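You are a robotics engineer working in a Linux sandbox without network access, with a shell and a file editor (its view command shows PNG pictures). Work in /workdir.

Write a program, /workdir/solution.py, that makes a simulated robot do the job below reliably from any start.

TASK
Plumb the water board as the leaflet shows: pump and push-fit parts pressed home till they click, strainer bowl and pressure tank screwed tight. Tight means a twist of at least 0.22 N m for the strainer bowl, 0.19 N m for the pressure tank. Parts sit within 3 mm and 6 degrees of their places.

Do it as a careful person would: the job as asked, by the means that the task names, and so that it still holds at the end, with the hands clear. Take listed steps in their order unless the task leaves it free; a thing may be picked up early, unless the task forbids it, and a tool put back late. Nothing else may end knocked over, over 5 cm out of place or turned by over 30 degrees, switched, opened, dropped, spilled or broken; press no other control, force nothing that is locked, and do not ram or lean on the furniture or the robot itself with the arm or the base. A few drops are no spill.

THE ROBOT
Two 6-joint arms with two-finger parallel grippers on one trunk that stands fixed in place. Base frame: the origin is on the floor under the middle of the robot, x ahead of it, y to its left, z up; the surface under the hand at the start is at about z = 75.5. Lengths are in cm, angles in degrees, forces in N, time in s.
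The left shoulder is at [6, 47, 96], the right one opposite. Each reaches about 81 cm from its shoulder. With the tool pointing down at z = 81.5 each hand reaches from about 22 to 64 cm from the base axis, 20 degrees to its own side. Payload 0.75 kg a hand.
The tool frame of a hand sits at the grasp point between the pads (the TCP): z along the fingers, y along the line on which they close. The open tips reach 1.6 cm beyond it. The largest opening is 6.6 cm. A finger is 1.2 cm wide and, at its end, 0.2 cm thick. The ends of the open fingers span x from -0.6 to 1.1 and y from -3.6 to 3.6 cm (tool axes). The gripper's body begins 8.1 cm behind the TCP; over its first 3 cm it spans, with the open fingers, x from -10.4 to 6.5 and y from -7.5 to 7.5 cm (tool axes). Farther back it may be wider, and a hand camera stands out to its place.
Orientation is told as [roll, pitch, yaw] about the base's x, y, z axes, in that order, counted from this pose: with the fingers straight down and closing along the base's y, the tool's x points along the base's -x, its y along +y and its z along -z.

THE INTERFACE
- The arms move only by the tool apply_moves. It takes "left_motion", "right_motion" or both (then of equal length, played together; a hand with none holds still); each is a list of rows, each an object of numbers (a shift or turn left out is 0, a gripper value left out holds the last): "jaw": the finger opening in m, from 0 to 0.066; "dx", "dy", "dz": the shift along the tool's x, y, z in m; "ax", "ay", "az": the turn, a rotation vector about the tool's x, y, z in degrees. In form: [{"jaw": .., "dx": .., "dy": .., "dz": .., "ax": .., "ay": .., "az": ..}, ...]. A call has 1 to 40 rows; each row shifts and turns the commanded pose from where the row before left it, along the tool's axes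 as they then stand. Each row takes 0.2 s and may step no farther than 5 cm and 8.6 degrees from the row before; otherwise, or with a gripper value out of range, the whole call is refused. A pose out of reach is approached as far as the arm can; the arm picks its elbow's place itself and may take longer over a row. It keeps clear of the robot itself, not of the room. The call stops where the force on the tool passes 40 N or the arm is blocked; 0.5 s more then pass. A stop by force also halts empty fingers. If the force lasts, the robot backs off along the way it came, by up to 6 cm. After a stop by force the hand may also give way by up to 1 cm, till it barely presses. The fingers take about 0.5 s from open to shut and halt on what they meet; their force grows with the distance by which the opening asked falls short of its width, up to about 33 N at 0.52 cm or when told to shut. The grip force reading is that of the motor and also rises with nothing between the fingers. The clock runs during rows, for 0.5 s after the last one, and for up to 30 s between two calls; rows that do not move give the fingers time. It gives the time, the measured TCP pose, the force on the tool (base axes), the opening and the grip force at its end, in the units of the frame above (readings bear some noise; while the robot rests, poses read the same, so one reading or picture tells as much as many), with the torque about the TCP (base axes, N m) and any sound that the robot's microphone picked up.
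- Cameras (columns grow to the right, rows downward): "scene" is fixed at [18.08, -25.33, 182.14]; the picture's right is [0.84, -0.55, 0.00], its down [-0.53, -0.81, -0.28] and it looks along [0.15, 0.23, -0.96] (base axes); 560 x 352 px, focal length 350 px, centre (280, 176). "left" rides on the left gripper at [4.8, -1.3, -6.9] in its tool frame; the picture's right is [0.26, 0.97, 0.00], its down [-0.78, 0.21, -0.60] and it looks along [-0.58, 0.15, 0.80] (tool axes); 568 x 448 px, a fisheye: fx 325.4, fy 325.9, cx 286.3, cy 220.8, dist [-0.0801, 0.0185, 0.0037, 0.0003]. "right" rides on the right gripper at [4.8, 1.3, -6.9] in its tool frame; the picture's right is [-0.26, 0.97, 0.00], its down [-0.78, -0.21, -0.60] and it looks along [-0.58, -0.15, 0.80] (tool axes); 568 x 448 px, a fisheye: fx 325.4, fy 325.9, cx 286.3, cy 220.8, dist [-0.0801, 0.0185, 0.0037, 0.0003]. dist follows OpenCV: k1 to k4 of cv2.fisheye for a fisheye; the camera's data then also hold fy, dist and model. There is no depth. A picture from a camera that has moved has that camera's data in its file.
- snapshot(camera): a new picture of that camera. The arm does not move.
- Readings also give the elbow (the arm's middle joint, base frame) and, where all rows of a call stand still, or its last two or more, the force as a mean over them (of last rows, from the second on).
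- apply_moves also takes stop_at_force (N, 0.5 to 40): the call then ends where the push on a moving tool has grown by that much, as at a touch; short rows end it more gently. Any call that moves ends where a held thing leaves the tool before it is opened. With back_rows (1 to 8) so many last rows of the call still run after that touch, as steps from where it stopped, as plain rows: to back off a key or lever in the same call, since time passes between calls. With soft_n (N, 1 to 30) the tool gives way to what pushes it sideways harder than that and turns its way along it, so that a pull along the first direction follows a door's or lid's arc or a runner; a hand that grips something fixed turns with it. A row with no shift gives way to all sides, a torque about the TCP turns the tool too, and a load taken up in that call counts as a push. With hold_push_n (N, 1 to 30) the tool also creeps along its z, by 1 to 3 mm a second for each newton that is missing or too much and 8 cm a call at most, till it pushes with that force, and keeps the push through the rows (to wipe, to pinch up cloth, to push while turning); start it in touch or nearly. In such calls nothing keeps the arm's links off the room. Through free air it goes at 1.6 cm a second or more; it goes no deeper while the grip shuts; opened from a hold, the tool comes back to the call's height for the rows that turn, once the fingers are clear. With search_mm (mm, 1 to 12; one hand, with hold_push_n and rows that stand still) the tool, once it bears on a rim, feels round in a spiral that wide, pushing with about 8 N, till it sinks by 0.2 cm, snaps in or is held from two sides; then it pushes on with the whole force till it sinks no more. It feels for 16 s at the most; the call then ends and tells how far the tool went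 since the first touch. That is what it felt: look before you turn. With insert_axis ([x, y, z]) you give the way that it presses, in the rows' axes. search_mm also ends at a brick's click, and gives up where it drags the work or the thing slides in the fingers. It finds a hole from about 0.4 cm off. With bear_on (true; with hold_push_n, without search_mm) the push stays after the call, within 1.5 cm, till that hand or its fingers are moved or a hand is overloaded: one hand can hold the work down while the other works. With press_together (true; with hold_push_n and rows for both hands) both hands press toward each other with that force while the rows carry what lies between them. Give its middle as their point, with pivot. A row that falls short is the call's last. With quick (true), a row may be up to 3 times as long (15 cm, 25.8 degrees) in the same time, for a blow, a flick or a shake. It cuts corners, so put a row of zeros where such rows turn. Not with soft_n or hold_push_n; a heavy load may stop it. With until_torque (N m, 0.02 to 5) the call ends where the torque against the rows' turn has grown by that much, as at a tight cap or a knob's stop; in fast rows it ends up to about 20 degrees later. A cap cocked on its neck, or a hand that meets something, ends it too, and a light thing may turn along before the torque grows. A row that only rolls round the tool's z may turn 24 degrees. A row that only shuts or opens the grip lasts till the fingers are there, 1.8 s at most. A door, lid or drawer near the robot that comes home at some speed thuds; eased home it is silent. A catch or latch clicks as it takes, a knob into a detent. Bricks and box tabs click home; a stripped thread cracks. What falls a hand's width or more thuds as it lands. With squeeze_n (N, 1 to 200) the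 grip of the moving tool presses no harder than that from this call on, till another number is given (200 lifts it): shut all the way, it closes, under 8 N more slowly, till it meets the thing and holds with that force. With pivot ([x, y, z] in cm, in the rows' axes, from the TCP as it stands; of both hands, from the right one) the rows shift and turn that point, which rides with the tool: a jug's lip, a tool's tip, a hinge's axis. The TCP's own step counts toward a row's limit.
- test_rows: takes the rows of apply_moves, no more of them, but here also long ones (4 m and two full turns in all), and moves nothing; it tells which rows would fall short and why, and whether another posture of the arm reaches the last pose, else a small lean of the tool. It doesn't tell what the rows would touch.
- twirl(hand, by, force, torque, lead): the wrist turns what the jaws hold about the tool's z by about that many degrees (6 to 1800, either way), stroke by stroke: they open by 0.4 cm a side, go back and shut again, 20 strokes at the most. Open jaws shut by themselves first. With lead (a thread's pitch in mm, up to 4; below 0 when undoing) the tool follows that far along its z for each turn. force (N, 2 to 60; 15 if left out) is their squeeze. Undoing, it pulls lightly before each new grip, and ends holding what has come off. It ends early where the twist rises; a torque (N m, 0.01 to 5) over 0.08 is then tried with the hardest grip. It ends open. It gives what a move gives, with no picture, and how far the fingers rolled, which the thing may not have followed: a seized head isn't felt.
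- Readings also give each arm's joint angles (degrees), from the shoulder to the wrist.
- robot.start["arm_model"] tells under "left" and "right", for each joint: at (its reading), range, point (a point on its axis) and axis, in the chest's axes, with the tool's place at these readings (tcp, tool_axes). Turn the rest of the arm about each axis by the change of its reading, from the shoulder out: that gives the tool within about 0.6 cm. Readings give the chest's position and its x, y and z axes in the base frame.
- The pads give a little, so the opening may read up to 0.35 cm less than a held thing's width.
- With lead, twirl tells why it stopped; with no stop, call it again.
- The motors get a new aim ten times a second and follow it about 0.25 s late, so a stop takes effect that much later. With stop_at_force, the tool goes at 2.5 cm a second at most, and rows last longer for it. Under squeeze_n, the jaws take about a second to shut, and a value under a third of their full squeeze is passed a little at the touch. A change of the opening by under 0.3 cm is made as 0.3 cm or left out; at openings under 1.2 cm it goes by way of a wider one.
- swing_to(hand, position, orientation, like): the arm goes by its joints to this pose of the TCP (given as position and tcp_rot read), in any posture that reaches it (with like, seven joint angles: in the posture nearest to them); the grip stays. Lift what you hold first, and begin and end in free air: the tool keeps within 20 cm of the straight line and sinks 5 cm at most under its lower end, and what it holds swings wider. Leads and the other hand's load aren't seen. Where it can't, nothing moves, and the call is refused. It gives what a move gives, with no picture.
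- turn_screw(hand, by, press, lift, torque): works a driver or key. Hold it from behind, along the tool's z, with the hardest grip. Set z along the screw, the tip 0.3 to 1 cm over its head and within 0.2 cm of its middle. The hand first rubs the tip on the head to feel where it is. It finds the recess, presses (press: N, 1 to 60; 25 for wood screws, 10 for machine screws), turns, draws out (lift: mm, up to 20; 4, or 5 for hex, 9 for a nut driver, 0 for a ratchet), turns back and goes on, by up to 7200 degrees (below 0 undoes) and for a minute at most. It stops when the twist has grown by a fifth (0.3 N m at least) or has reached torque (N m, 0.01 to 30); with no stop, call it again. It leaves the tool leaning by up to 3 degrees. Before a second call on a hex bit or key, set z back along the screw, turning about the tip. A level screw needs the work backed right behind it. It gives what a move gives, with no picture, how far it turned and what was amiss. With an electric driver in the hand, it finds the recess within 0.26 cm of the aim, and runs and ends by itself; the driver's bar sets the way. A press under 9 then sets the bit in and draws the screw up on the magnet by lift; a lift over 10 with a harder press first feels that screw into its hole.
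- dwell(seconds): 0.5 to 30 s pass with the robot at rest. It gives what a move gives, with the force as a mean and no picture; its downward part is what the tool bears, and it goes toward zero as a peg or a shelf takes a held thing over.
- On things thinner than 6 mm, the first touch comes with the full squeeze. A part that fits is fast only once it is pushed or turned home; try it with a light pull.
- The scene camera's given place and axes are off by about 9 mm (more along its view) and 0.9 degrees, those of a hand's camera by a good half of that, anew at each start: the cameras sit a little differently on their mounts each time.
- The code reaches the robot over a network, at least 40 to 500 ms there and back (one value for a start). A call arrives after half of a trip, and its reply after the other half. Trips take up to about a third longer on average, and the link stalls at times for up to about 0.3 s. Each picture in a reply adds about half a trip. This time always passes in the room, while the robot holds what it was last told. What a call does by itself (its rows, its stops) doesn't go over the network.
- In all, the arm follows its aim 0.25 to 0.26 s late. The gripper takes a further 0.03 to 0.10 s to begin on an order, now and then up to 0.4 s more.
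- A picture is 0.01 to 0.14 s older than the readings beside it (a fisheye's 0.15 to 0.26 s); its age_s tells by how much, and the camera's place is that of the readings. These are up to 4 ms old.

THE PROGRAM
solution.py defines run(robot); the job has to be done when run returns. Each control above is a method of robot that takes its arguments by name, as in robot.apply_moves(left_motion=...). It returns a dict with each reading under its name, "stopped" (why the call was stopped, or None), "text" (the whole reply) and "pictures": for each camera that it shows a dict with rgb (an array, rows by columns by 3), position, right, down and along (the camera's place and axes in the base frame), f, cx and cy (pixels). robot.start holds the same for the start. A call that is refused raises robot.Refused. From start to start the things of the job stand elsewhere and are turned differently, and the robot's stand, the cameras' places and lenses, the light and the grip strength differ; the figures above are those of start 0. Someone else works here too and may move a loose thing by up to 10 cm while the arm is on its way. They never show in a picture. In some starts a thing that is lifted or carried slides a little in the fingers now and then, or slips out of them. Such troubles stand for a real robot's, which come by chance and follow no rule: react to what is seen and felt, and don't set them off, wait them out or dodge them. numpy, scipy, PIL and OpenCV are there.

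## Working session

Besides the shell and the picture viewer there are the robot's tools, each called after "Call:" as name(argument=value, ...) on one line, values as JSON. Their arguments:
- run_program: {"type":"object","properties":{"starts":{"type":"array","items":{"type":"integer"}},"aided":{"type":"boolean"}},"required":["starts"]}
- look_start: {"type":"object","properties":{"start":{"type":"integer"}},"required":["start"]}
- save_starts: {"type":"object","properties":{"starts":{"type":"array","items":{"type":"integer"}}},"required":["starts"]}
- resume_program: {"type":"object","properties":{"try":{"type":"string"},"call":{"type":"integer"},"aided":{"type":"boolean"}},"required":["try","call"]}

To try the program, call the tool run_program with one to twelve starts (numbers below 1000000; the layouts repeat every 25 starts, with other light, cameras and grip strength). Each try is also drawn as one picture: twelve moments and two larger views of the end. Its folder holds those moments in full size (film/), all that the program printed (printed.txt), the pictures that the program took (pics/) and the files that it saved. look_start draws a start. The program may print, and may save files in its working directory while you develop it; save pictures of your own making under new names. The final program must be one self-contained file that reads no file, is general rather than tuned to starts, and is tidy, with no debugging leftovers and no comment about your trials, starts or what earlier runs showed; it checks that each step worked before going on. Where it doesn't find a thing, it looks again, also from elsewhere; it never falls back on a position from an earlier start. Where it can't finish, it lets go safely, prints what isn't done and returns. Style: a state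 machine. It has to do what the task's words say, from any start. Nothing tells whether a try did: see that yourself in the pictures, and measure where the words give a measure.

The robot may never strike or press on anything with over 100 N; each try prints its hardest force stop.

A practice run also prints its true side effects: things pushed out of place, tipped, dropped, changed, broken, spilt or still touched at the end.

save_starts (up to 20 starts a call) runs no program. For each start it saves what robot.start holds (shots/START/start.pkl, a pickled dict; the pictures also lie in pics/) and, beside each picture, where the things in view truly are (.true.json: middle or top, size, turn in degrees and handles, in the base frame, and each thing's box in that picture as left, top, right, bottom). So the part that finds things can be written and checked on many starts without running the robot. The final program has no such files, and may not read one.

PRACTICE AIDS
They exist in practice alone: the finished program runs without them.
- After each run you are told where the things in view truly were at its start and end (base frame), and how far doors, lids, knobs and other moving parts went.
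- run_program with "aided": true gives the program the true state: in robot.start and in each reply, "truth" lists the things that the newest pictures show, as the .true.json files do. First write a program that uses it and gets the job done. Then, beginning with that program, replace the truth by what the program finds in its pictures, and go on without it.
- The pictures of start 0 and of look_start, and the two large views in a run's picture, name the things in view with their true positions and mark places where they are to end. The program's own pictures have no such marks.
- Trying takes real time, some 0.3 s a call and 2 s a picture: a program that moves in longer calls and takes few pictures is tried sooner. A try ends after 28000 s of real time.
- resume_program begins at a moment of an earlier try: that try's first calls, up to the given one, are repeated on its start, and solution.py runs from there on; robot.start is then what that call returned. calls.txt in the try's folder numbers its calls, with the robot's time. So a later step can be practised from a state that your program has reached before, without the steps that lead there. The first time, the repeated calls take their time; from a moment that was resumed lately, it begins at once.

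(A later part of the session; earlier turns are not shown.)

```bash
cd /workdir; wc -l src/*; cat src/70_job*
```

```text
    23 src/00_head.py
     2 src/05_trace.py
   121 src/10_math.py
   201 src/20_solids.py
   151 src/30_parts.py
   145 src/35_jobs.py
   207 src/40_fit.py
   192 src/50_arm.py
   248 src/55_rig.py
   208 src/60_eyes.py
   202 src/62_find.py
   265 src/65_plan.py
   527 src/70_job.py
  2492 total
# ---------------------------------------------------------------- the job

# Where each camera looks in the survey: x, y to its own side, tilt, heading and roll.
SURVEY = [(44, 2, 10, 0, 0), (31, 14, 0, 0, -30), (44, 22, 30, 45, 70), (29, 33, 0, 0, 0), (29, 52, 0, 0, 30),
          (49, 42, 0, 0, 0), (66, 33, 15, 0, 0), (64, 12, 30, -25, -45), (57, -2, 32, 5, 10)]
UNSEEN = Body('unseen', Shape([box((22, 95), (-75, 75), (TABLE, 88.5), WOOD)]), np.eye(4))
PATIENCE = 8                             # setbacks with one part before the job is given up
DIPS = 9                                 # tries at a seat's mouth before the grip is thought over
PUSHES = (9, 16, 22, 28, 35, 42, 50)     # N, tried in turn till a part clicks
THREAD = 800                             # degrees that a thread takes at least
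TWIST = 0.36                             # N m at which a thread is left


class Lost(Trouble):
    """The part isn't where it was believed to be."""


class Job:
    """The state machine. Each state is a method that returns the next one."""

    def __init__(self, robot):
        self.rig = Rig(robot)
        self.eyes = Eyes(self.rig)
        self.board = self.eyes.board
        self.planner = Planner(self.rig, self.board)
        self.parts = make_parts()
        self.stands = Body('rack', rack_shape()), Body('holder', holder_shape())
        self.part = self.parts[0]
        self.arm = self.source = self.way = self.seat = self.hold = self.swing = self.trouble = None
        self.watched, self.dips, self.beside = False, 0, np.zeros(2)

    def step(self, state):
        try:
            return state()
        except (Trouble, self.rig.robot.Refused) as trouble:
            trace('TROUBLE', str(trouble)[:150])
            self.trouble = trouble
            self.part.setbacks += 1
            if state == self.finish:
                return None
            return self.recover if self.part.setbacks <= PATIENCE else self.finish

    # -- finding things

    def look_round(self):
        rig, views, bodies = self.rig, [], self.rig.bodies
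        rig.bodies = [UNSEEN, *bodies]
        try:
            for arm in (rig.right, rig.left):
                views.append(self.eyes.view(arm))
                for x, y, tilt, swung, roll in SURVEY:
                    target = np.array([x, -arm.sign * y, RACK_TOP])
                    look = (turn(Z, heading(target - arm.shoulder) + arm.sign * swung) @ turn(Y, -tilt)
                            @ pose(FINGERS_DOWN) @ turn(Z, arm.sign * roll))
                    posture = arm.solve(shift(target) @ look @ shift(-arm.mount[:3, 3] - 30 * SIGHT))
                    if rig.gaps(arm.balls(posture, OPEN), [UNSEEN]) > 1.5:
                        rig.travel(arm, posture, OPEN)
                        views.append(self.eyes.view(arm))
                rig.park(arm)
        finally:
            rig.bodies = bodies
        return views

    def survey(self):
        """Looks over the whole table, and finds everything that isn't fitted yet."""
        views = self.look_round()
        if not self.rig.bodies:
            self.eyes.orient(views)
        self.rig.bodies = known = [self.board, Body('wall', wall_shape(), self.board.pose)]
        known += [part for part in self.parts if part.fitted or part.threaded]
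        rack, holder = self.stands
        survey = Survey(views, known)
        for stand, x, y, z in ((rack, 0, 32, RACK_TOP), (holder, 11, -34, RACK_TOP),
                               (Body('leaflet', leaflet_shape()), 24, 0, TABLE)):
            survey.find_stand(stand, shift(*(self.board.position[:2] + (x, y)), z))
            known.append(stand)
        for part in self.parts:
            if part not in known and any(survey.find_at_home(part, home) for home in homes(part, rack, holder)):
                known.append(part)
        for sure in (0.25, 0):
            survey = Survey(views, known)
            for part in sorted(self.parts, key=lambda part: -part.shape.reach):
                if part not in known and survey.find_part(part) > part.faint + sure:
                    known.append(part)
        for part in self.parts:
            if part not in known:
                part.pose = None
                known.append(part)
        return self.choose

    def locate(self):
        """Looks for the part from several sides, round where it last was."""
        part, rig, views = self.part, self.rig, []
        target = np.r_[part.middle[:2], RACK_TOP + 1]
        part.pose = None
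        arm = min(rig.arms, key=lambda arm: norm(arm.shoulder - target))
        for _ in range(5):
            def merit(sights):
                used = [unit(target - view.position) for view in views]
                return norm(sights) / 8 + 3 * unit(sights)[:, 2] + sum(4 * np.exp(-(angle(sights, u) / 25) ** 2) for u in used)
            rig.travel(arm, self.planner.viewpoint(arm, target, (23, 28, 34), merit, clear=6), OPEN)
            views.append(self.eyes.view(arm))
        survey = Survey(views, [body for body in rig.bodies if body.pose is not None])
        if any(survey.find_at_home(part, home) for home in homes(part, *self.stands)) or survey.find_part(part) > part.faint + 0.1:
            trace('located', part.middle)
            return self.choose
        part.pose = None
        return self.survey

    def choose(self):
        waiting = [part for part in self.parts if not part.fitted]
        if not waiting:
            return self.finish
        self.part, self.seat = waiting[0], self.seat if waiting[0].threaded else None
        return self.regrip if self.part.threaded else self.pick

    # -- getting hold of a part

    def take(self, arm, grip, handle):
        """Closes the hand on the part with this grip, looking twice on the way."""
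        part, rig, giver = self.part, self.rig, self.rig.other(arm)
        trace('take', arm.side, handle=handle, at=part.middle, tilt=angle(part.pose[:3, 2], Z))
        rig.travel(arm, arm.solve(part.pose @ grip @ shift(0, 0, -APPROACH)), handle.opening)
        for reach in (1.4, 0.5):
            view, before = self.eyes.view(arm), part.pose
            if giver.load:
                options = translations(grid(*3 * [steps(reach / 2, reach / 6)])) @ part.pose
                share = self.eyes.spot(part, [view], options, tied(part, shift(part.middle), 2, reach / 3))
                giver.grip = inverse(part.pose) @ giver.tool
            else:
                share = self.eyes.spot_standing(part, view, reach)
            if share < part.faint * (1 if reach > 1 else 0.7):
                raise Lost(f'the {part.name} is not in its place')
            if not part.folds:
                part.pose = shift(part.position - before[:3, 3]) @ swing(before[:3, 3], before[:3, 2], part.pose[:3, 2]) @ before
            if reach > 1:
                rig.line(arm, part.pose @ grip @ shift(0, 0, -3.2), 0.15)
        axis = arm.tool[:3, 2]
        rig.settle(arm, part.pose @ grip @ shift(0, 0, -2.6), axis=axis, within=0.15)
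        if rig.creep(arm, part.pose @ grip, PAD, axis, 0.9):
            rig.settle(arm, part.pose @ grip, axis=axis, within=0.1, tries=3)
        elif norm((part.pose @ grip - arm.tool)[:3, 3]) > 0.45:
            raise Lost(f'the fingers met something at the {part.name}')
        miss = offset(grip @ shift(PAD), inverse(part.pose) @ arm.tool @ shift(PAD))
        rig.grip(arm, *part.pinch)
        trace('gripped', miss=miss, width=arm.width, wanted=handle.diameter, lean=angle(grip[:3, 2], -Z), tilt=angle(axis, -Z), q=arm.joints)
        if not part.holds(arm.width, handle):
            raise Lost(f'the fingers missed the {part.name}')
        closing, square = grip[:3, 1], np.cross(grip[:3, 1], handle.axis)
        miss -= np.r_[square * (miss[:3] @ square), closing * (miss[3:] @ closing)]
        giver.load, arm.load, arm.handle, arm.grip = None, part, handle, nudged(grip @ shift(PAD), miss) @ shift(-PAD)
        self.arm, part.leans = arm, False

    def let_go(self, arm):
        """Opens the fingers a little and draws the hand back."""
        arm.load = None
        self.rig.grip(arm, min(arm.width + 1.1, OPEN))
        self.rig.line(arm, arm.tool @ shift(0, 0, -APPROACH / 2), 0.15)

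    def pick(self):
        if self.part.pose is None:
            raise Lost(f'the {self.part.name} has not been seen')
        self.take(*self.planner.pick_for(self.part))
        self.source = self.arm.tool
        return self.lift

    def lift(self):
        if self.is_at_seat():
            self.draw_out()
        self.rig.line(self.arm, shift(0, 0, HOVER + 1) @ self.arm.tool, 0.08)
        return self.inspect

    def inspect(self):
        """Looks how the part lies in the hand, and decides how to go on with it."""
        arm, part = self.arm, self.part
        view = self.eyes.view(arm)
        if self.eyes.spot_held(arm, [view], arm.tool, 0.6) < part.faint:
            self.eyes.spot_held(arm, [view], arm.tool, 1.5)
        self.way = self.planner.way_on(arm, part, arm.grip, arm.handle, self.planner.seat_costs(part))
        trace('way', self.way.kind, self.way.cost, lean=angle(arm.grip[:3, 2], -Z), w=arm.width)
        return {'fix': self.align, 'pass': self.hand_over, 'lay': self.set_down, None: self.put_back}[self.way.kind]

    def hand_over(self):
        giver, grips = self.arm, self.part.grips
        self.rig.travel(giver, giver.solve(self.way.place @ giver.grip))
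        self.eyes.spot_held(giver, [self.eyes.view(giver)], giver.tool, 0.6)
        self.take(self.rig.other(giver), grips.poses[self.way.index], grips.handles[self.way.index])
        self.let_go(giver)
        self.rig.line(giver, giver.tool @ shift(0, 0, -APPROACH / 2))
        return self.inspect

    def lay(self, tool):
        """Lowers the hand to this pose or till its load touches down, and lets go."""
        arm = self.arm
        self.rig.travel(arm, arm.solve(shift(0, 0, HOVER) @ tool))
        self.rig.creep(arm, shift(0, 0, -0.3) @ tool, PAD, -Z, 0.9)
        trace('laid', miss=offset(tool, arm.tool), F=arm.force)
        self.let_go(arm)

    def set_down(self):
        """Lays the part where it can be picked up better."""
        self.lay(self.way.place @ self.arm.grip)
        self.part.pose = self.way.place
        return self.again

    def again(self):
        self.part.setbacks += 1
        return self.pick if self.part.setbacks <= PATIENCE else self.finish

    def put_back(self):
        self.lay(self.source)
        raise Lost(f'the {self.part.name} could not be used as it was held')

    # -- bringing it to its seat

    def height(self):
        """How far the part is above its seat."""
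        return self.part.position[2] - self.seat[2, 3]

    def aside(self):
        """How far the part is beside its seat."""
        return self.part.position[:2] - self.seat[:2, 3]

    def is_at_seat(self):
        return self.seat is not None and norm(self.aside()) < 1.5

    def over(self, height):
        """The tool's pose with the part so far above its seat."""
        return shift(*self.beside, height) @ self.seat @ self.arm.grip

    @property
    def foot(self):
        """The part's lower end, in the tool frame."""
        return inverse(self.arm.grip)[:3, 3]

    def measure(self, reach):
        """Finds the held part's pose against the board, with both cameras."""
        arm, other = self.arm, self.rig.other(self.arm)
        views = [self.eyes.view(arm), self.eyes.view(other)]
        anchored = [self.eyes.anchor(view) for view in views]
        hand = views[0].pose @ inverse(arm.mount)
        arm.grip = arm.grip @ inverse(arm.bias)
        for size in (reach, 1.5):
            if self.eyes.spot_held(arm, views[:1 + anchored[1]], hand, size) > self.part.faint:
                break
        arm.bias = inverse(hand) @ arm.tool
        arm.grip = arm.grip @ arm.bias
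        arm.follow()

    def watch(self):
        """Has the other camera look on from the side."""
        other, closing = self.rig.other(self.arm), self.over(0)[:3, 1]
        if self.rig.is_parked(other) or not self.watched:
            self.rig.travel(other, self.planner.viewpoint(
                other, self.seat[:3, 3] + (self.part.depth + 0.5) * Z, (14, 18, 23, 29, 36),
                lambda sights: norm(sights) / 6 - 4 * (unit(sights) @ closing) ** 2 + 4 * unit(sights)[:, 2] ** 2, [self.part]), OPEN)
        self.watched = True

    def align(self):
        """Holds the part over its seat."""
        arm, self.seat = self.arm, self.way.place
        self.watched, self.dips, self.beside = False, 0, np.zeros(2)
        self.rig.travel(arm, arm.solve(self.over(self.part.depth + HOVER)))
        self.watch()
        arm.bias = np.eye(4)
        self.measure(0.8)
        if arm.slack(arm.solve(self.over(0))) < 0:
            return self.inspect
        return self.drop if self.part.joint == 'drop' else self.dip

    def draw_out(self):
        """Pulls the part clear of its seat. A steady pull doesn't wedge it as a straight move would."""
        for force in (3, 5, 8, 12, 16):
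            if self.height() < self.part.depth + 0.1:
                self.rig.bear(self.arm, self.arm.tool, -force, self.foot)
                self.show(f'drawn {force}')

    def hover(self, height):
        """Holds the part still so far over its seat, and measures where it truly is."""
        self.watch()
        self.rig.line(self.arm, self.over(height), 0.1)
        self.rig.settle(self.arm, self.over(height), self.foot, within=0.2, tries=2)
        self.measure(0.4)

    def dip(self):
        """Tries the part at its seat's mouth; after some tries a little farther round each time."""
        arm, part, rig = self.arm, self.part, self.rig
        self.draw_out()
        if self.dips == DIPS:
            raise Trouble(f'the {part.name} does not go in')
        self.hover(part.depth + 1.1)
        count, self.dips = max(self.dips - 2, 0), self.dips + 1
        self.beside = 0.09 * np.sqrt(count) * turn(Z, 137.5 * count + 90 * part.setbacks)[:2, 0]
        mouth, arc = self.over(part.depth), unit(arm.arc(part.position))
        rig.line(arm, shift(-0.55 * arc) @ mouth, 0.08)
        rig.settle(arm, shift(-0.4 * arc) @ mouth, self.foot, arc)
        self.show(f'over {self.dips}')
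        rig.heard = ''
        rig.sink(arm, self.foot, self.height() - part.depth + 0.2)
        self.show('touch')
        return self.enter

    def enter(self):
        """Leans on the part till all of its lower end is in the seat's mouth. A wide one may tip in the fingers instead."""
        arm, part = self.arm, self.part
        for force in (3, 6, 6):
            self.rig.bear(arm, self.over(self.height() - 0.1), force, self.foot)
            self.show('dipped')
            if norm(self.aside()) > 0.6:
                break
            if part.folds and self.height() < part.depth - part.sink:
                self.measure(0.5)
                self.show('seen')
            if carry(part.pose, part.sole)[:, 2].max() < self.seat[2, 3] + part.depth - part.sink:
                return {'push': self.press, 'set': self.settle_in, 'screw': self.start_thread}[part.joint]
        return self.dip

    def show(self, tag):
        trace(tag, h=self.height(), xy=self.aside(), tilt=offset(self.seat, self.part.pose)[:3], F=self.arm.force,
              T=self.arm.torque, w=self.arm.width, s=self.rig.heard)

    # -- fixing it

    def press(self):
        """Pushes harder and harder till the part clicks. After a force stop only a brisk push gets farther."""
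        arm, part, rig, pace = self.arm, self.part, self.rig, 0.12
        rig.park(rig.other(arm))
        for force in PUSHES:
            if 'snap' in rig.heard or self.height() < -0.8 or norm(self.aside()) > 0.8:
                break
            try:
                rig.bear(arm, self.over(min(self.height() - 0.1, 0.3)), force, self.foot, pace)
            except Halted as e:
                pace = 1.0
                trace('the', str(e)[:90])
            self.show(f'F{force}')
        rig.bear(arm, arm.tool, 0, self.foot, 0.4)
        if 'snap' not in rig.heard:
            raise Trouble(f'the {part.name} did not click')
        self.let_go(arm)
        return self.done

    def drop(self):
        """Centres a ring just over its neck, where the fingers can't follow, and lets it fall."""
        for height in (1.2, 0.6):
            self.hover(self.part.depth + height)
        self.rig.settle(self.arm, self.over(self.part.depth), self.foot, tries=7)
        self.show('in')
        return self.release

    def settle_in(self):
        """Lowers a part that only rests in its seat."""
        self.rig.creep(self.arm, self.over(0.1), self.foot, -Z, 0.4)
        self.show('in')
        return self.release

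    def release(self):
        """Lets go, and looks whether the part lies in its seat."""
        arm, part = self.arm, self.part
        self.let_go(arm)
        views = [self.eyes.view(each) for each in (arm, self.rig.other(arm))]
        views = [view for view in views if self.eyes.anchor(view) or view.arm is arm]
        part.pose = self.seat
        tilts = [np.eye(4), *(turn(axis, 15) for axis in turn(Z, np.arange(0, 360, 45))[:, :3, 0])]
        places = translations(grid(steps(0.6, 0.2), steps(0.6, 0.2), np.arange(-0.3, 1.6, 0.3))) @ self.seat
        share = self.eyes.spot(part, views, np.concatenate([places @ tilt for tilt in tilts]), stiffness(8, 0.6))
        self.show('rests')
        if share < part.faint:
            raise Lost(f'the {part.name} does not lie in its seat')
        if norm(self.aside()) < 0.35 and self.height() < 0.45 and angle(part.pose[:3, 2], Z) < 8:
            return self.done
        part.leans = True
        return self.again

    def swing_to(self, spin, **options):
        """Turns the hand round the seat's axis to the spin, which counts from the grip's own."""
        arm, centre = self.arm, self.seat[:3, 3]
        spins = np.linspace(self.spin(), spin, int(abs(spin - self.spin()) / 8) + 2)[1:]
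        hold = shift(0, 0, arm.tool[2, 3] - self.hold[2, 3]) @ self.hold if arm.load else self.hold
        self.rig.move(arm, arm.solve(turn_about(centre, Z, spins) @ hold), **options)

    def spin(self):
        middle = sum(self.swing) / 2
        return middle + wrap(heading((self.arm.tool @ inverse(self.hold))[:3, 0]) - middle)

    def stroke(self, spin, pace):
        """Turns the part towards the spin; tells whether its twist stopped the hand."""
        start = self.spin()
        try:
            self.swing_to(spin, pace=pace, push=3, until_torque=TWIST)
            return False
        except Twisted:
            return True
        finally:
            self.part.turned += start - self.spin()
            self.show(f'turned {self.part.turned:.0f}')

    def start_thread(self):
        """Turns the part in a little, and tries with a light pull whether its thread has caught."""
        arm, part, rig = self.arm, self.part, self.rig
        rig.park(rig.other(arm))
        self.hold = self.over(0.4)
        self.swing = self.planner.swing_range(arm, self.hold, self.seat[:3, 3])
        trace('swing', *map(int, self.swing))
        part.threaded = True
        self.stroke(max(self.swing[0], -120), 0.6)
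        before = self.height()
        rig.bear(arm, arm.tool, -np.clip(0.8 / arm.softness(part.position, Z), 4, 9), self.foot)
        self.show('pulled')
        if self.height() - before < 0.3:
            return self.screw
        part.threaded, part.turned = False, 0
        self.draw_out()
        rig.line(arm, shift(0, 0, part.depth + 1.3 - self.height()) @ arm.tool, 0.1)
        self.swing_to(0)
        return self.dip

    def screw(self):
        """Turns the part stroke by stroke, till it stops the hand again and again within a few degrees."""
        part, stops, limit = self.part, 0, self.part.turned + 2000
        while stops < (2 if part.turned > THREAD else 4):
            if part.turned > limit:
                raise Trouble(f'the {part.name} does not get tight')
            if stops or self.spin() - self.swing[0] < 25:
                self.wind_back(10 if stops else 360)
            start = part.turned
            stopped = self.stroke(self.swing[0], 0.3 if stops else 0.5 if start + self.spin() - self.swing[0] > THREAD else 1.0)
            stops = stopped * (1 + stops * (part.turned - start < 12))
        self.let_go(self.arm)
        return self.done

    def wind_back(self, by=360):
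        """Opens the fingers, turns them back and takes hold again."""
        arm, part, rig = self.arm, self.part, self.rig
        rig.bear(arm, arm.tool, 0, self.foot, 0.3)
        arm.load, part.pose = None, shift(0, 0, 0.4) @ self.seat
        rig.grip(arm, min(arm.handle.diameter + 1.1, OPEN))
        spin = min(self.spin() + by, self.swing[1])
        self.swing_to(spin, pace=2.5 if self.hold[2, 2] < -0.97 else 1.0)
        rig.settle(arm, turn_about(self.seat[:3, 3], Z, spin) @ self.hold, within=0.12, tries=2)
        rig.grip(arm, *part.pinch)
        if not part.holds(arm.width, arm.handle):
            part.threaded = False
            raise Lost(f'the {part.name} has left its thread')
        arm.load, arm.grip = part, inverse(part.pose) @ arm.tool

    def regrip(self):
        """Takes hold of a part that is on its thread already."""
        part = self.part
        part.pose = shift(0, 0, 0.4) @ self.seat
        seats = self.planner.seat_costs(part)
        costs = {arm: self.planner.pick_costs(arm, part, part.grips) + seats[arm] for arm in self.rig.arms}
        arm = min(costs, key=lambda arm: costs[arm].min())
        part.threaded, index = False, costs[arm].argmin()
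        self.take(arm, part.grips.poses[index], part.grips.handles[index])
        part.threaded = True
        return self.start_thread

    def done(self):
        self.part.fitted, self.part.pose = True, self.seat
        return self.choose

    # -- setbacks and the end

    def holding(self):
        """The arm that still has the part between its fingers, if any."""
        for arm in self.rig.arms:
            if arm.load:
                self.rig.grip(arm, *self.part.pinch)
                if self.part.holds(arm.width, arm.handle):
                    return arm
                arm.load = None
        return None

    def withdraw(self, arm):
        """Frees an empty hand that may be touching something."""
        if self.rig.clearance(arm, arm.joints[None], arm.width)[0] < 1.5:
            with contextlib.suppress(Trouble):
                self.let_go(arm)

    def recover(self):
        """Goes on with the part if it is still in hand; else frees the hands and looks for it."""
        holder = None if self.part.threaded else self.holding()
        for arm in self.rig.arms:
            arm.trim = np.zeros(6)
            if arm is not holder:
                arm.load = None
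                self.withdraw(arm)
        if holder:
            self.arm = holder
            if self.is_at_seat() and self.height() < self.part.depth - self.part.sink and self.part.setbacks % 3:
                return self.look_again
            return self.lift if self.rig.clearance(holder, holder.joints[None], holder.width)[0] < 2 else self.inspect
        if self.part.threaded:
            return self.regrip
        return self.survey if self.part.pose is None else self.locate

    def look_again(self):
        """Measures a part that is part way in, to go on from there."""
        self.watch()
        self.measure(0.8)
        return self.enter

    def finish(self):
        """Lays down what is still in hand, and takes the hands away."""
        with contextlib.suppress(Trouble):
            self.arm = None if self.part.threaded or self.part.fitted else self.holding()
            if self.arm:
                self.lift()
                way = self.planner.resting_place(self.arm, self.part, self.arm.grip, self.arm.width,
                                                 self.planner.seat_costs(self.part))
                self.lay(way.place @ self.arm.grip if way.kind else self.source)
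        for arm in self.rig.arms:
            if not arm.load or self.part.threaded:
                self.withdraw(arm)
        for arm in sorted(self.rig.arms, key=lambda arm: arm is self.arm):
            with contextlib.suppress(Trouble):
                self.rig.park(arm)


def run(robot):
    job = Job(robot)
    state = job.survey
    while state:
        state = job.step(state)
    waiting = [part.name for part in job.parts if not part.fitted]
    print(f"Not done: {', '.join(waiting)} ({job.trouble})." if waiting else 'The water board is plumbed.')
```

```bash
cd /workdir; cat src/35_jobs* src/50_arm*
```

```text
# ---------------------------------------------------------------- parts, their grips and their seats

PAD = np.array([0.4, 0.0, 0.9])          # the middle of the finger pads, in the tool frame
LEANS, SPINS = np.arange(0, 181, 10), np.arange(0, 360, 10)

FIX, PASS, SHIFT = range(3)              # what a grip is good for at best: fixing a part, handing it over, or moving it
ASKEW, ENDWISE = (-30, 30), (75, 105)


class Handle(typing.NamedTuple):
    """A round stretch of a part where it may be gripped.

    bite is how far the fingertips pass its middle, and play how much wider they open. In a tight
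    spot the grip may slide along it, and close at a slant in the given range. With a radius it is
    the wall of a ring round the axis.
    """

    middle: tuple
    axis: np.ndarray
    diameter: float
    bite: float = 0.7
    cost: float = 0
    use: int = FIX
    slide: float = 0
    slant: tuple = (-4, 4)
    play: float = 1.4
    radius: float = 0

    @property
    def opening(self):
        return min(self.diameter + self.play, OPEN)


def grip_poses(handle, spin, lean, roll, bite, slide=0, slant=0):
    """Poses of the tool in the part's frame. Each number may be an array."""
    def along(axis, lengths):
        return translations(np.atleast_1d(lengths)[:, None] * axis)

    return (frame(handle.axis, across(handle.axis)[0], handle.middle) @ along(Z, slide) @ turn(Z, spin) @ shift(handle.radius * Y)
            @ turn(X, slant) @ turn(Y, 180 - lean) @ turn(Z, roll) @ shift(-PAD[0], 0, -FINGERTIP) @ along(Z, bite))


class Part(Body):
    """A loose part.

    seat is its place in the board's frame, depth how far it sinks into that place, and joint how it
    is fixed there. folds tells how often it looks the same in a full turn about its z; 0 means round.
    """

    def __init__(self, name, shape, seat, depth, joint, handles, folds=0, pinch=(0, 200), weight=0.2, two_ended=False,
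                 faint=0.4, sink=0.5):
        super().__init__(name, shape)
        self.seat, self.depth, self.joint, self.handles = seat, depth, joint, handles
        self.folds, self.pinch, self.weight, self.two_ended = folds, pinch, weight, two_ended
        self.faint, self.sink, self.leans = faint, sink, False
        self.threaded, self.fitted, self.turned, self.setbacks = False, False, 0, 0

    def grips(self):
        """The grips that close squarely on the middle of a handle, with the spins about it side by side."""
        kinds = [(h, lean, roll) for h in self.handles if h.use != SHIFT for lean in LEANS for roll in (0, 180)]
        return Grips(self, np.concatenate([grip_poses(h, SPINS, lean, roll, h.bite) for h, lean, roll in kinds]),
                     [h for h, _, _ in kinds for _ in SPINS], 1 if self.folds else len(SPINS))

    @property
    def sole(self):
        """Points round the part's lower end."""
        return self.shape.marks[self.shape.marks[:, 2] < 0.1]

    def holds(self, width, handle):
        """Whether fingers that stop at this width have the handle between them."""
        return max(0.4 * handle.diameter, self.pinch[0] + 0.05) < width < handle.diameter + 0.4


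class Grips:
    """Ways to hold a part, as poses of the tool in its frame. Runs of stride grips differ by a spin that doesn't show."""

    def __init__(self, part, poses, handles, stride=1):
        self.poses, self.handles, self.stride = poses, handles, stride
        self.widths, self.openings, self.costs, self.uses = np.array(
            [(h.diameter, h.opening, h.cost, h.use) for h in handles], float).reshape(-1, 4).T
        for width, opening in set(zip(self.widths, self.openings)):
            chosen = np.flatnonzero((self.widths == width) & (self.openings == opening))
            for jaw, back in ((width + 0.3, 0), (opening, 0), (opening, 1.5), (opening, 3)):
                balls = placed(self.poses[chosen[::stride]] @ shift(0, 0, -back), hand_balls(jaw))
                gaps = part.shape.distance(balls[..., :3].reshape(-1, 3), 4.0).reshape(balls.shape[:2]) - balls[..., 3]
                self.costs[chosen[np.repeat(gaps.min(1), stride) < 0]] = np.inf

    def beside(self, grip, width, wanted=True):
        """The cost of each grip for a second hand, while a first one holds the part with this grip."""
        costs, first = np.full(len(self.costs), np.inf), placed(grip, np.vstack([hand_balls(width), finger_balls(width + 1)]))
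        for second in np.unique(self.widths):
            chosen = np.flatnonzero(np.isfinite(self.costs) & (self.widths == second) & wanted
                                    & (angle(self.poses[:, :3, 2], grip[:3, 2]) > 45))
            for part in np.array_split(chosen, len(chosen) // 100 + 1):
                balls = placed(self.poses[part], np.vstack([hand_balls(second), finger_balls(second + 1.4)]))
                costs[part] = tightness(ball_gaps(balls, first) - 0.15) * 2
        return costs


def make_parts():
    """The parts in the leaflet's order."""
    def port(name, z):
        return shift(MANIFOLD_X, PORTS[name], z)

    def link(name, span, colour, seat):
        handles = [Handle((0, 0, 4.05), Y, 1.16, 0.9, slide=span / 2 - 2.9, slant=ASKEW)]
        for y in (-span / 2, span / 2):
            handles += [Handle((0, y, 3.2), Z, 2.06, 0.7, 1, PASS, 1.0, (-15, 15)),
                        Handle((0, y, 0.7), Z, 1.16, 0.7, 1, PASS, 0.3, ASKEW),
                        Handle((0, y - np.sign(y), 4.05), Y, 2.06, 0.7, 1, SHIFT, 0.8, (-15, 15))]
        return Part(name, link_shape(span, colour), seat, 1.7, 'push', handles, folds=2)

    stem = PORT_TOP - 1.72
    parts = [
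        Part('pump', pump_shape(), shift(*CRADLE, 0), 0.8, 'push',
             [Handle((0, 0.2, 3.68), Y, 4.88, 1.2, slide=0.5), Handle((0, -4.5, 3.68), Y, 4.88, 1.2, 8, SHIFT, 2)],
             folds=1, weight=3, sink=0.12),
        Part('ring', ring_shape(), shift(*STRAINER, 2.22), 1.7, 'drop',
             [Handle((0, 0, 0.2), Z, 0.4, bite, cost, radius=2.32) for bite, cost in ((0.45, 0), (0.14, 6))],
             pinch=(0, 12), two_ended=True),
        Part('screen', screen_shape(), shift(*STRAINER, 2.6), 0.9, 'set',
             [Handle((0, 0, 3.2), Z, 2.3, slide=0.4), Handle((0, 0, 0.8), Z, 2.3, 0.7, 1, PASS, 0.4),
              Handle((0, 0, 2), Z, 4.0, 0.7, 2, SHIFT, 0, ENDWISE)], pinch=(0, 8), two_ended=True),
        Part('bowl', bowl_shape(), shift(*STRAINER, 2.5), 1.0, 'screw', [Handle((0, 0, 3.2), Z, 4.7, 1.0, slide=0.5)],
             faint=0.3, sink=-0.2),
        link('short link', 7.5, BLACK, shift(MANIFOLD_X - 3.75, PORTS['link'], stem) @ turn(Z, 90)),
        link('long link', 9.0, PAINTS['blue'], shift(OUTLET[0], OUTLET[1] - 4.5, stem)),
        Part('tank', tank_shape(), port('tank', 3.03), 1.05, 'screw',
             [Handle((0, 0, z), Z, 5.58, 1.2, cost, slide=0.7) for z, cost in ((9.3, 0.5), (7.0, 0), (4.5, 1))]
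             + [Handle((0, 0, 0.5), Z, 1.56, 0.9, 8, SHIFT, 0, (-10, 10)),
                Handle((0, 0, 12.95), Z, 0.84, 0.9, 9, SHIFT, 0, (-10, 10))], weight=1.5, sink=0.2),
        Part('stop', stop_shape(), port('stop', stem), 1.7, 'push',
             [Handle((0, 0, 2.65), Z, 1.8, 0.55, slant=(-15, 15)), Handle((0, 0, 0.7), Z, 1.18, 0.5, 1, PASS, 0.2, ASKEW),
              Handle((0, 0, 1.65), Z, 3.3, 0.55, 2, SHIFT, 0, ENDWISE)]),
        Part('gauge', gauge_shape(), port('gauge', stem), 1.7, 'push',
             [Handle((0, 0, 3.8), Z, 4.2, 0.8, slide=0.3), Handle((0, 0, 0.8), Z, 1.16, 0.7, 1, PASS, 0.3)], weight=0.6)]
    parts += [Part(f'{colour} riser', riser_shape(PAINTS[colour]), port(colour, stem), 1.7, 'push',
                   [Handle((0, 0, 4.6), Z, 1.18, 0.9, slide=0.8), Handle((0, 0, 3.4), Z, 1.18, 0.9, 0.5, slant=ASKEW),
                    Handle((0, 0, 1.4), Z, 1.18, 0.9, 0.5, PASS, 0.8)], two_ended=True)
              for colour in ('green', 'red', 'blue')]
    parts += [Part(f'{colour} valve', valve_shape(PAINTS[colour]), port(colour, stem + 4.5), 1.7, 'push',
                   [Handle((0, 0, 4.5), Z, 2.16, 0.8, slide=0.4), Handle((0, 0, 1.1), Z, 2.16, 0.7, 1, PASS, 0.4)], folds=1)
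              for colour in ('green', 'red', 'blue')]
    return parts
# ---------------------------------------------------------------- the arms

UPPER_ARM, FOREARM, HAND, BEND = np.hypot(30, 6), 30.0, 19.97, np.degrees(np.arctan2(30, 6))
FINGERS_DOWN = np.diag([-1.0, 1.0, -1.0])
WRIST_TO_TOOL = shift(HAND, 0, 0) @ turn(Y, -90) @ pose(FINGERS_DOWN)
JOINT_LIMITS = np.array([(-100, -85, 17, -165, 14, -168), (110, 71, 152, 165, 112, 168)], float)
PLAY = np.array([0.13, 1.15, 0.3, 0.08, 0.25, 0.17])           # degrees that friction holds each joint back
COMPLIANCE = np.array([0.27, 0.3, 0.19, 1.2, 0.6, 2.5])        # degrees that each joint gives per N m
ERROR_SPREAD = np.array([0.8, 0.4, 0.7, 2.8, 1.8, 2.4, 0.5, 0.3, 0.3, 0.3, 0.3, 0.2, 0.2, 0.08, 0.08, 0.08])
SHOULDER = np.eye(6)[1]
OPEN, FINGERTIP = 6.6, 1.6


def finger_shape(side):
    blade = [(x, side * y, z) for z, xs, ys in ((1.6, (-0.085, 0.955), (0, 0.01)), (-4, (-1.97, 2.05), (0.48, 2.59)))
             for x in xs for y in ys]
    return Shape([Hull(blade, BLACK), Rod((1.6, side * 0.54, -4), (1.6, side * 2.6, -4), 0.6, BLACK, trust=-1),
                  box((-2.6, 2.4), (side * 0.7, side * 3.3), (-9, -3.95), BLACK, trust=-1)], 0.12)


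FINGERS = {side: finger_shape(side) for side in (-1, 1)}


def finger_bodies(tool, width):
    return [Body('finger', shape, tool @ shift(0, side * width / 2, 0)) for side, shape in FINGERS.items()]


PALM = Shape([box((-2.6, 2.6), (-7.5, 7.5), (-12, -8), BLACK, trust=-1), box((2.6, 6.5), (-3, 3), (-12, -6.9), BLACK, trust=-1),
              Rod((0, 0, -9), (0, 0, -23), 3.6, BLACK, trust=-1)])


def finger_balls(width):
    """Balls (x, y, z, radius) that fill both fingers, in the tool frame."""
    balls = []
    for z in (1.5, 1.0, 0.4, -0.3, -1.2, -2.3, -3.6, -5.2, -7.0):
        back = 1.6 - z
        radius = min(0.08 + 0.16 * back, 1.15)
        xs = np.linspace(max(-0.085 - 0.336 * back, -2.7) + radius, 0.955 + 0.21 * back - radius, 3)
        balls += [(x, side * (width / 2 + 0.07 * back + radius), z, radius) for x in xs for side in (-1, 1)]
    return np.array(balls)


PALM_BALLS = np.array([(x, y, z, 1.1) for x in (-1.7, 1.7) for y in (-6.7, 6.7) for z in (-9, -10.6)]
                      + [(0, y, -9.9, 2.4) for y in (-5.7, -2.85, 0, 2.85, 5.7)]
                      + [(4.7, -1, -8, 2.1), (4.7, 1, -8, 2.1), (3.2, 0, -11, 2.3), (-8.2, -0.9, -12, 2.9), (-8.2, 0.9, -12, 2.9),
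                         (-4.2, 0, -13, 2.7), (0, 0, -13.5, 3.4), (0, 0, -17, 3.3), (0, 0, -20, 3.8)])


def hand_balls(width):
    return np.vstack([finger_balls(width), PALM_BALLS])


def placed(poses, balls):
    centres = carry(poses, balls[:, :3])
    return np.concatenate([centres, np.broadcast_to(balls[:, 3:], centres.shape[:-1] + (1,))], -1)


class Arm:
    """Kinematics of one arm. Joint angles are as read; poses are true unless they are called nominal."""

    def __init__(self, side, start):
        self.side, self.sign = side, 1 if side == 'right' else -1
        self.shoulder = np.array(start['chest position']) + (5.97, -47 * self.sign, 0.03)
        self.error = np.zeros(len(ERROR_SPREAD))
        self.load, self.grip, self.handle, self.bias = None, None, None, np.eye(4)
        self.read(start)
        self.trim = np.zeros(6)
        self.aim, self.aim_known = self.joints + self.lag(self.joints), False
        self.stated_mount = inverse(self.nominal(self.joints)) @ View(start['pictures'][side]).pose
        self.mount = self.stated_mount

    def read(self, reply):
        joints = np.delete(reply[f'{self.side}_joint angles'], 2)
        position = self.nominal(joints)[:3, 3]
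        rates = self.jacobian(joints, position)[3:]
        miss = reply[f'{self.side}_position'] - position
        self.joints = joints + rates.T @ np.linalg.solve(rates @ rates.T + 0.1 * np.eye(3), miss)
        self.width = reply[f'{self.side}_width']
        self.force = np.array(reply[f'{self.side}_contact_force'])
        self.torque = np.array(reply[f'{self.side}_ft_torque'])
        self.follow()

    def follow(self):
        """Keeps the load with the hand."""
        if self.load:
            self.load.pose = self.tool @ inverse(self.grip)

    def _links(self, joints):
        q = np.moveaxis(np.asarray(joints, float), -1, 0)
        upper = shift(self.shoulder) @ turn(Z, self.sign * q[0]) @ turn(Y, q[1] - BEND)
        elbow = upper @ shift(UPPER_ARM, 0, 0) @ turn(Y, q[2] - 90 + BEND)
        wrist = elbow @ shift(FOREARM, 0, 0) @ turn(X, self.sign * q[3])
        return elbow, wrist, wrist @ turn(Y, q[4]) @ turn(X, self.sign * q[5]) @ WRIST_TO_TOOL

    def nominal(self, joints):
        return self._links(joints)[2]

    def nominal_joints(self, tools):
        hand = tools @ inverse(WRIST_TO_TOOL)
        wrist = hand[..., :3, 3] - self.shoulder
        reach = norm(wrist)
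        rise = np.degrees(np.arcsin(wrist[..., 2] / reach))
        upper, lower = (np.degrees(np.arccos(np.clip((a * a + reach ** 2 - b * b) / (2 * a * reach), -1, 1)))
                        for a, b in ((UPPER_ARM, FOREARM), (FOREARM, UPPER_ARM)))
        m = inverse(turn(Z, heading(wrist)) @ turn(Y, lower - rise)) @ hand
        wrist_angles = np.degrees([self.sign * np.arctan2(m[..., 1, 0], -m[..., 2, 0]),
                                   np.arccos(np.clip(m[..., 0, 0], -1, 1)),
                                   self.sign * np.arctan2(m[..., 0, 1], m[..., 0, 2])])
        return np.stack([self.sign * heading(wrist), BEND - rise - upper, 90 - BEND + upper + lower, *wrist_angles], -1)

    def _ends(self, error):
        """How the arm's foot and its hand sit differently from the drawing."""
        foot = nudged(shift(self.shoulder), np.r_[error[9:11], 0, error[6:9]]) @ shift(-self.shoulder)
        return foot, nudged(np.eye(4), np.r_[error[11:13], 0, error[13:16]])

    def forward(self, joints, error=None):
        error = self.error if error is None else error
        foot, hand = self._ends(error)
        return foot @ self.nominal(joints + error[:6]) @ hand

    def solve(self, tools):
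        foot, hand = self._ends(self.error)
        return self.nominal_joints(inverse(foot) @ tools @ inverse(hand)) - self.error[:6]

    @property
    def tool(self):
        return self.forward(self.joints)

    @staticmethod
    def slack(joints):
        """Degrees left to the nearest joint limit."""
        return np.minimum(joints - JOINT_LIMITS[0], JOINT_LIMITS[1] - joints).min(-1)

    def jacobian(self, joints, point):
        """The turn of the hand (degrees) and the shift of a point on it for a degree at each joint."""
        elbow, wrist, tool = self._links(joints)
        axes = np.array([self.sign * Z, elbow[:3, 1], elbow[:3, 1], self.sign * wrist[:3, 0], wrist[:3, 1],
                         self.sign * tool[:3, 2]])
        origins = np.array([self.shoulder, self.shoulder, elbow[:3, 3]] + 3 * [wrist[:3, 3]])
        return np.c_[axes, np.radians(np.cross(axes, point - origins))].T

    def give(self, joints, force, point, torque=(0, 0, 0)):
        """How far the aim must lie beyond the joints for the hand to exert this force and torque."""
        return COMPLIANCE * (np.r_[torque, np.degrees(force) / 100] @ self.jacobian(joints, point))

    def softness(self, point, axis):
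        """How far a point of the hand gives along the axis for each newton."""
        return axis @ self.jacobian(self.joints, point)[3:] @ self.give(self.joints, axis, point)

    def arc(self, point):
        """How a point of the hand moves as the shoulder sinks by a degree."""
        return self.jacobian(self.joints, point)[3:, 1]

    def lag(self, joints):
        """How far the aim lies beyond the joints at rest, friction aside."""
        tool = self.nominal(joints)
        sag = np.array([0, -0.027 * norm(tool[:2, 3] - self.shoulder[:2]), -0.2, 0, -0.1, 0])
        return sag + self.trim + self.give(joints, (self.load.weight if self.load else 0) * Z, tool[:3, 3])

    @property
    def strain(self):
        """How far the aim pulls each joint against its friction and against what the hand touches."""
        return self.aim - self.joints - self.lag(self.joints)

    def learn(self, slid):
        """Corrects the lag after a move in free air. slid is the way of each joint that has just slid slowly."""
        excess = self.strain - np.where(slid, PLAY * slid, np.clip(self.strain, -PLAY, PLAY))
        self.trim = np.clip(self.trim + 0.3 * excess, -0.9, 0.9)

    def balls(self, joints, width):
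        """Balls that fill the hand and the arm at each of a stack of postures."""
        elbow, wrist, _ = self._links(joints)
        along = np.array([(x, 0, 0, 3.6) for x in (0, 6, 12, 18, 24)])
        return np.concatenate([placed(self.forward(joints), hand_balls(width)), placed(elbow, along)], -2)

    def rows_to(self, aims, pace=1.0):
        """Rows that take the aim through these postures, none longer than pace times the limit."""
        rows = []
        for aim in aims:
            count = max(1, int(np.ceil(norm(aim - self.aim) / 30 / pace)))
            while True:
                poses = self.nominal(self.aim + np.linspace(0, 1, count + 1)[:, None] * (aim - self.aim))
                steps = inverse(poses[:-1]) @ poses[1:]
                turns = Rotation.from_matrix(steps[:, :3, :3]).as_rotvec(degrees=True)
                excess = max(norm(steps[:, :3, 3]).max() / 4.9, norm(turns).max() / 8.5) / pace
                if excess <= 1:
                    break
                count = max(count + 1, int(count * excess))
            rows += [dict(zip(('dx', 'dy', 'dz', 'ax', 'ay', 'az'), map(float, (*step[:3, 3] / 100, *rotation))))
                     for step, rotation in zip(steps, turns)]
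            self.aim = aim
        return rows
```

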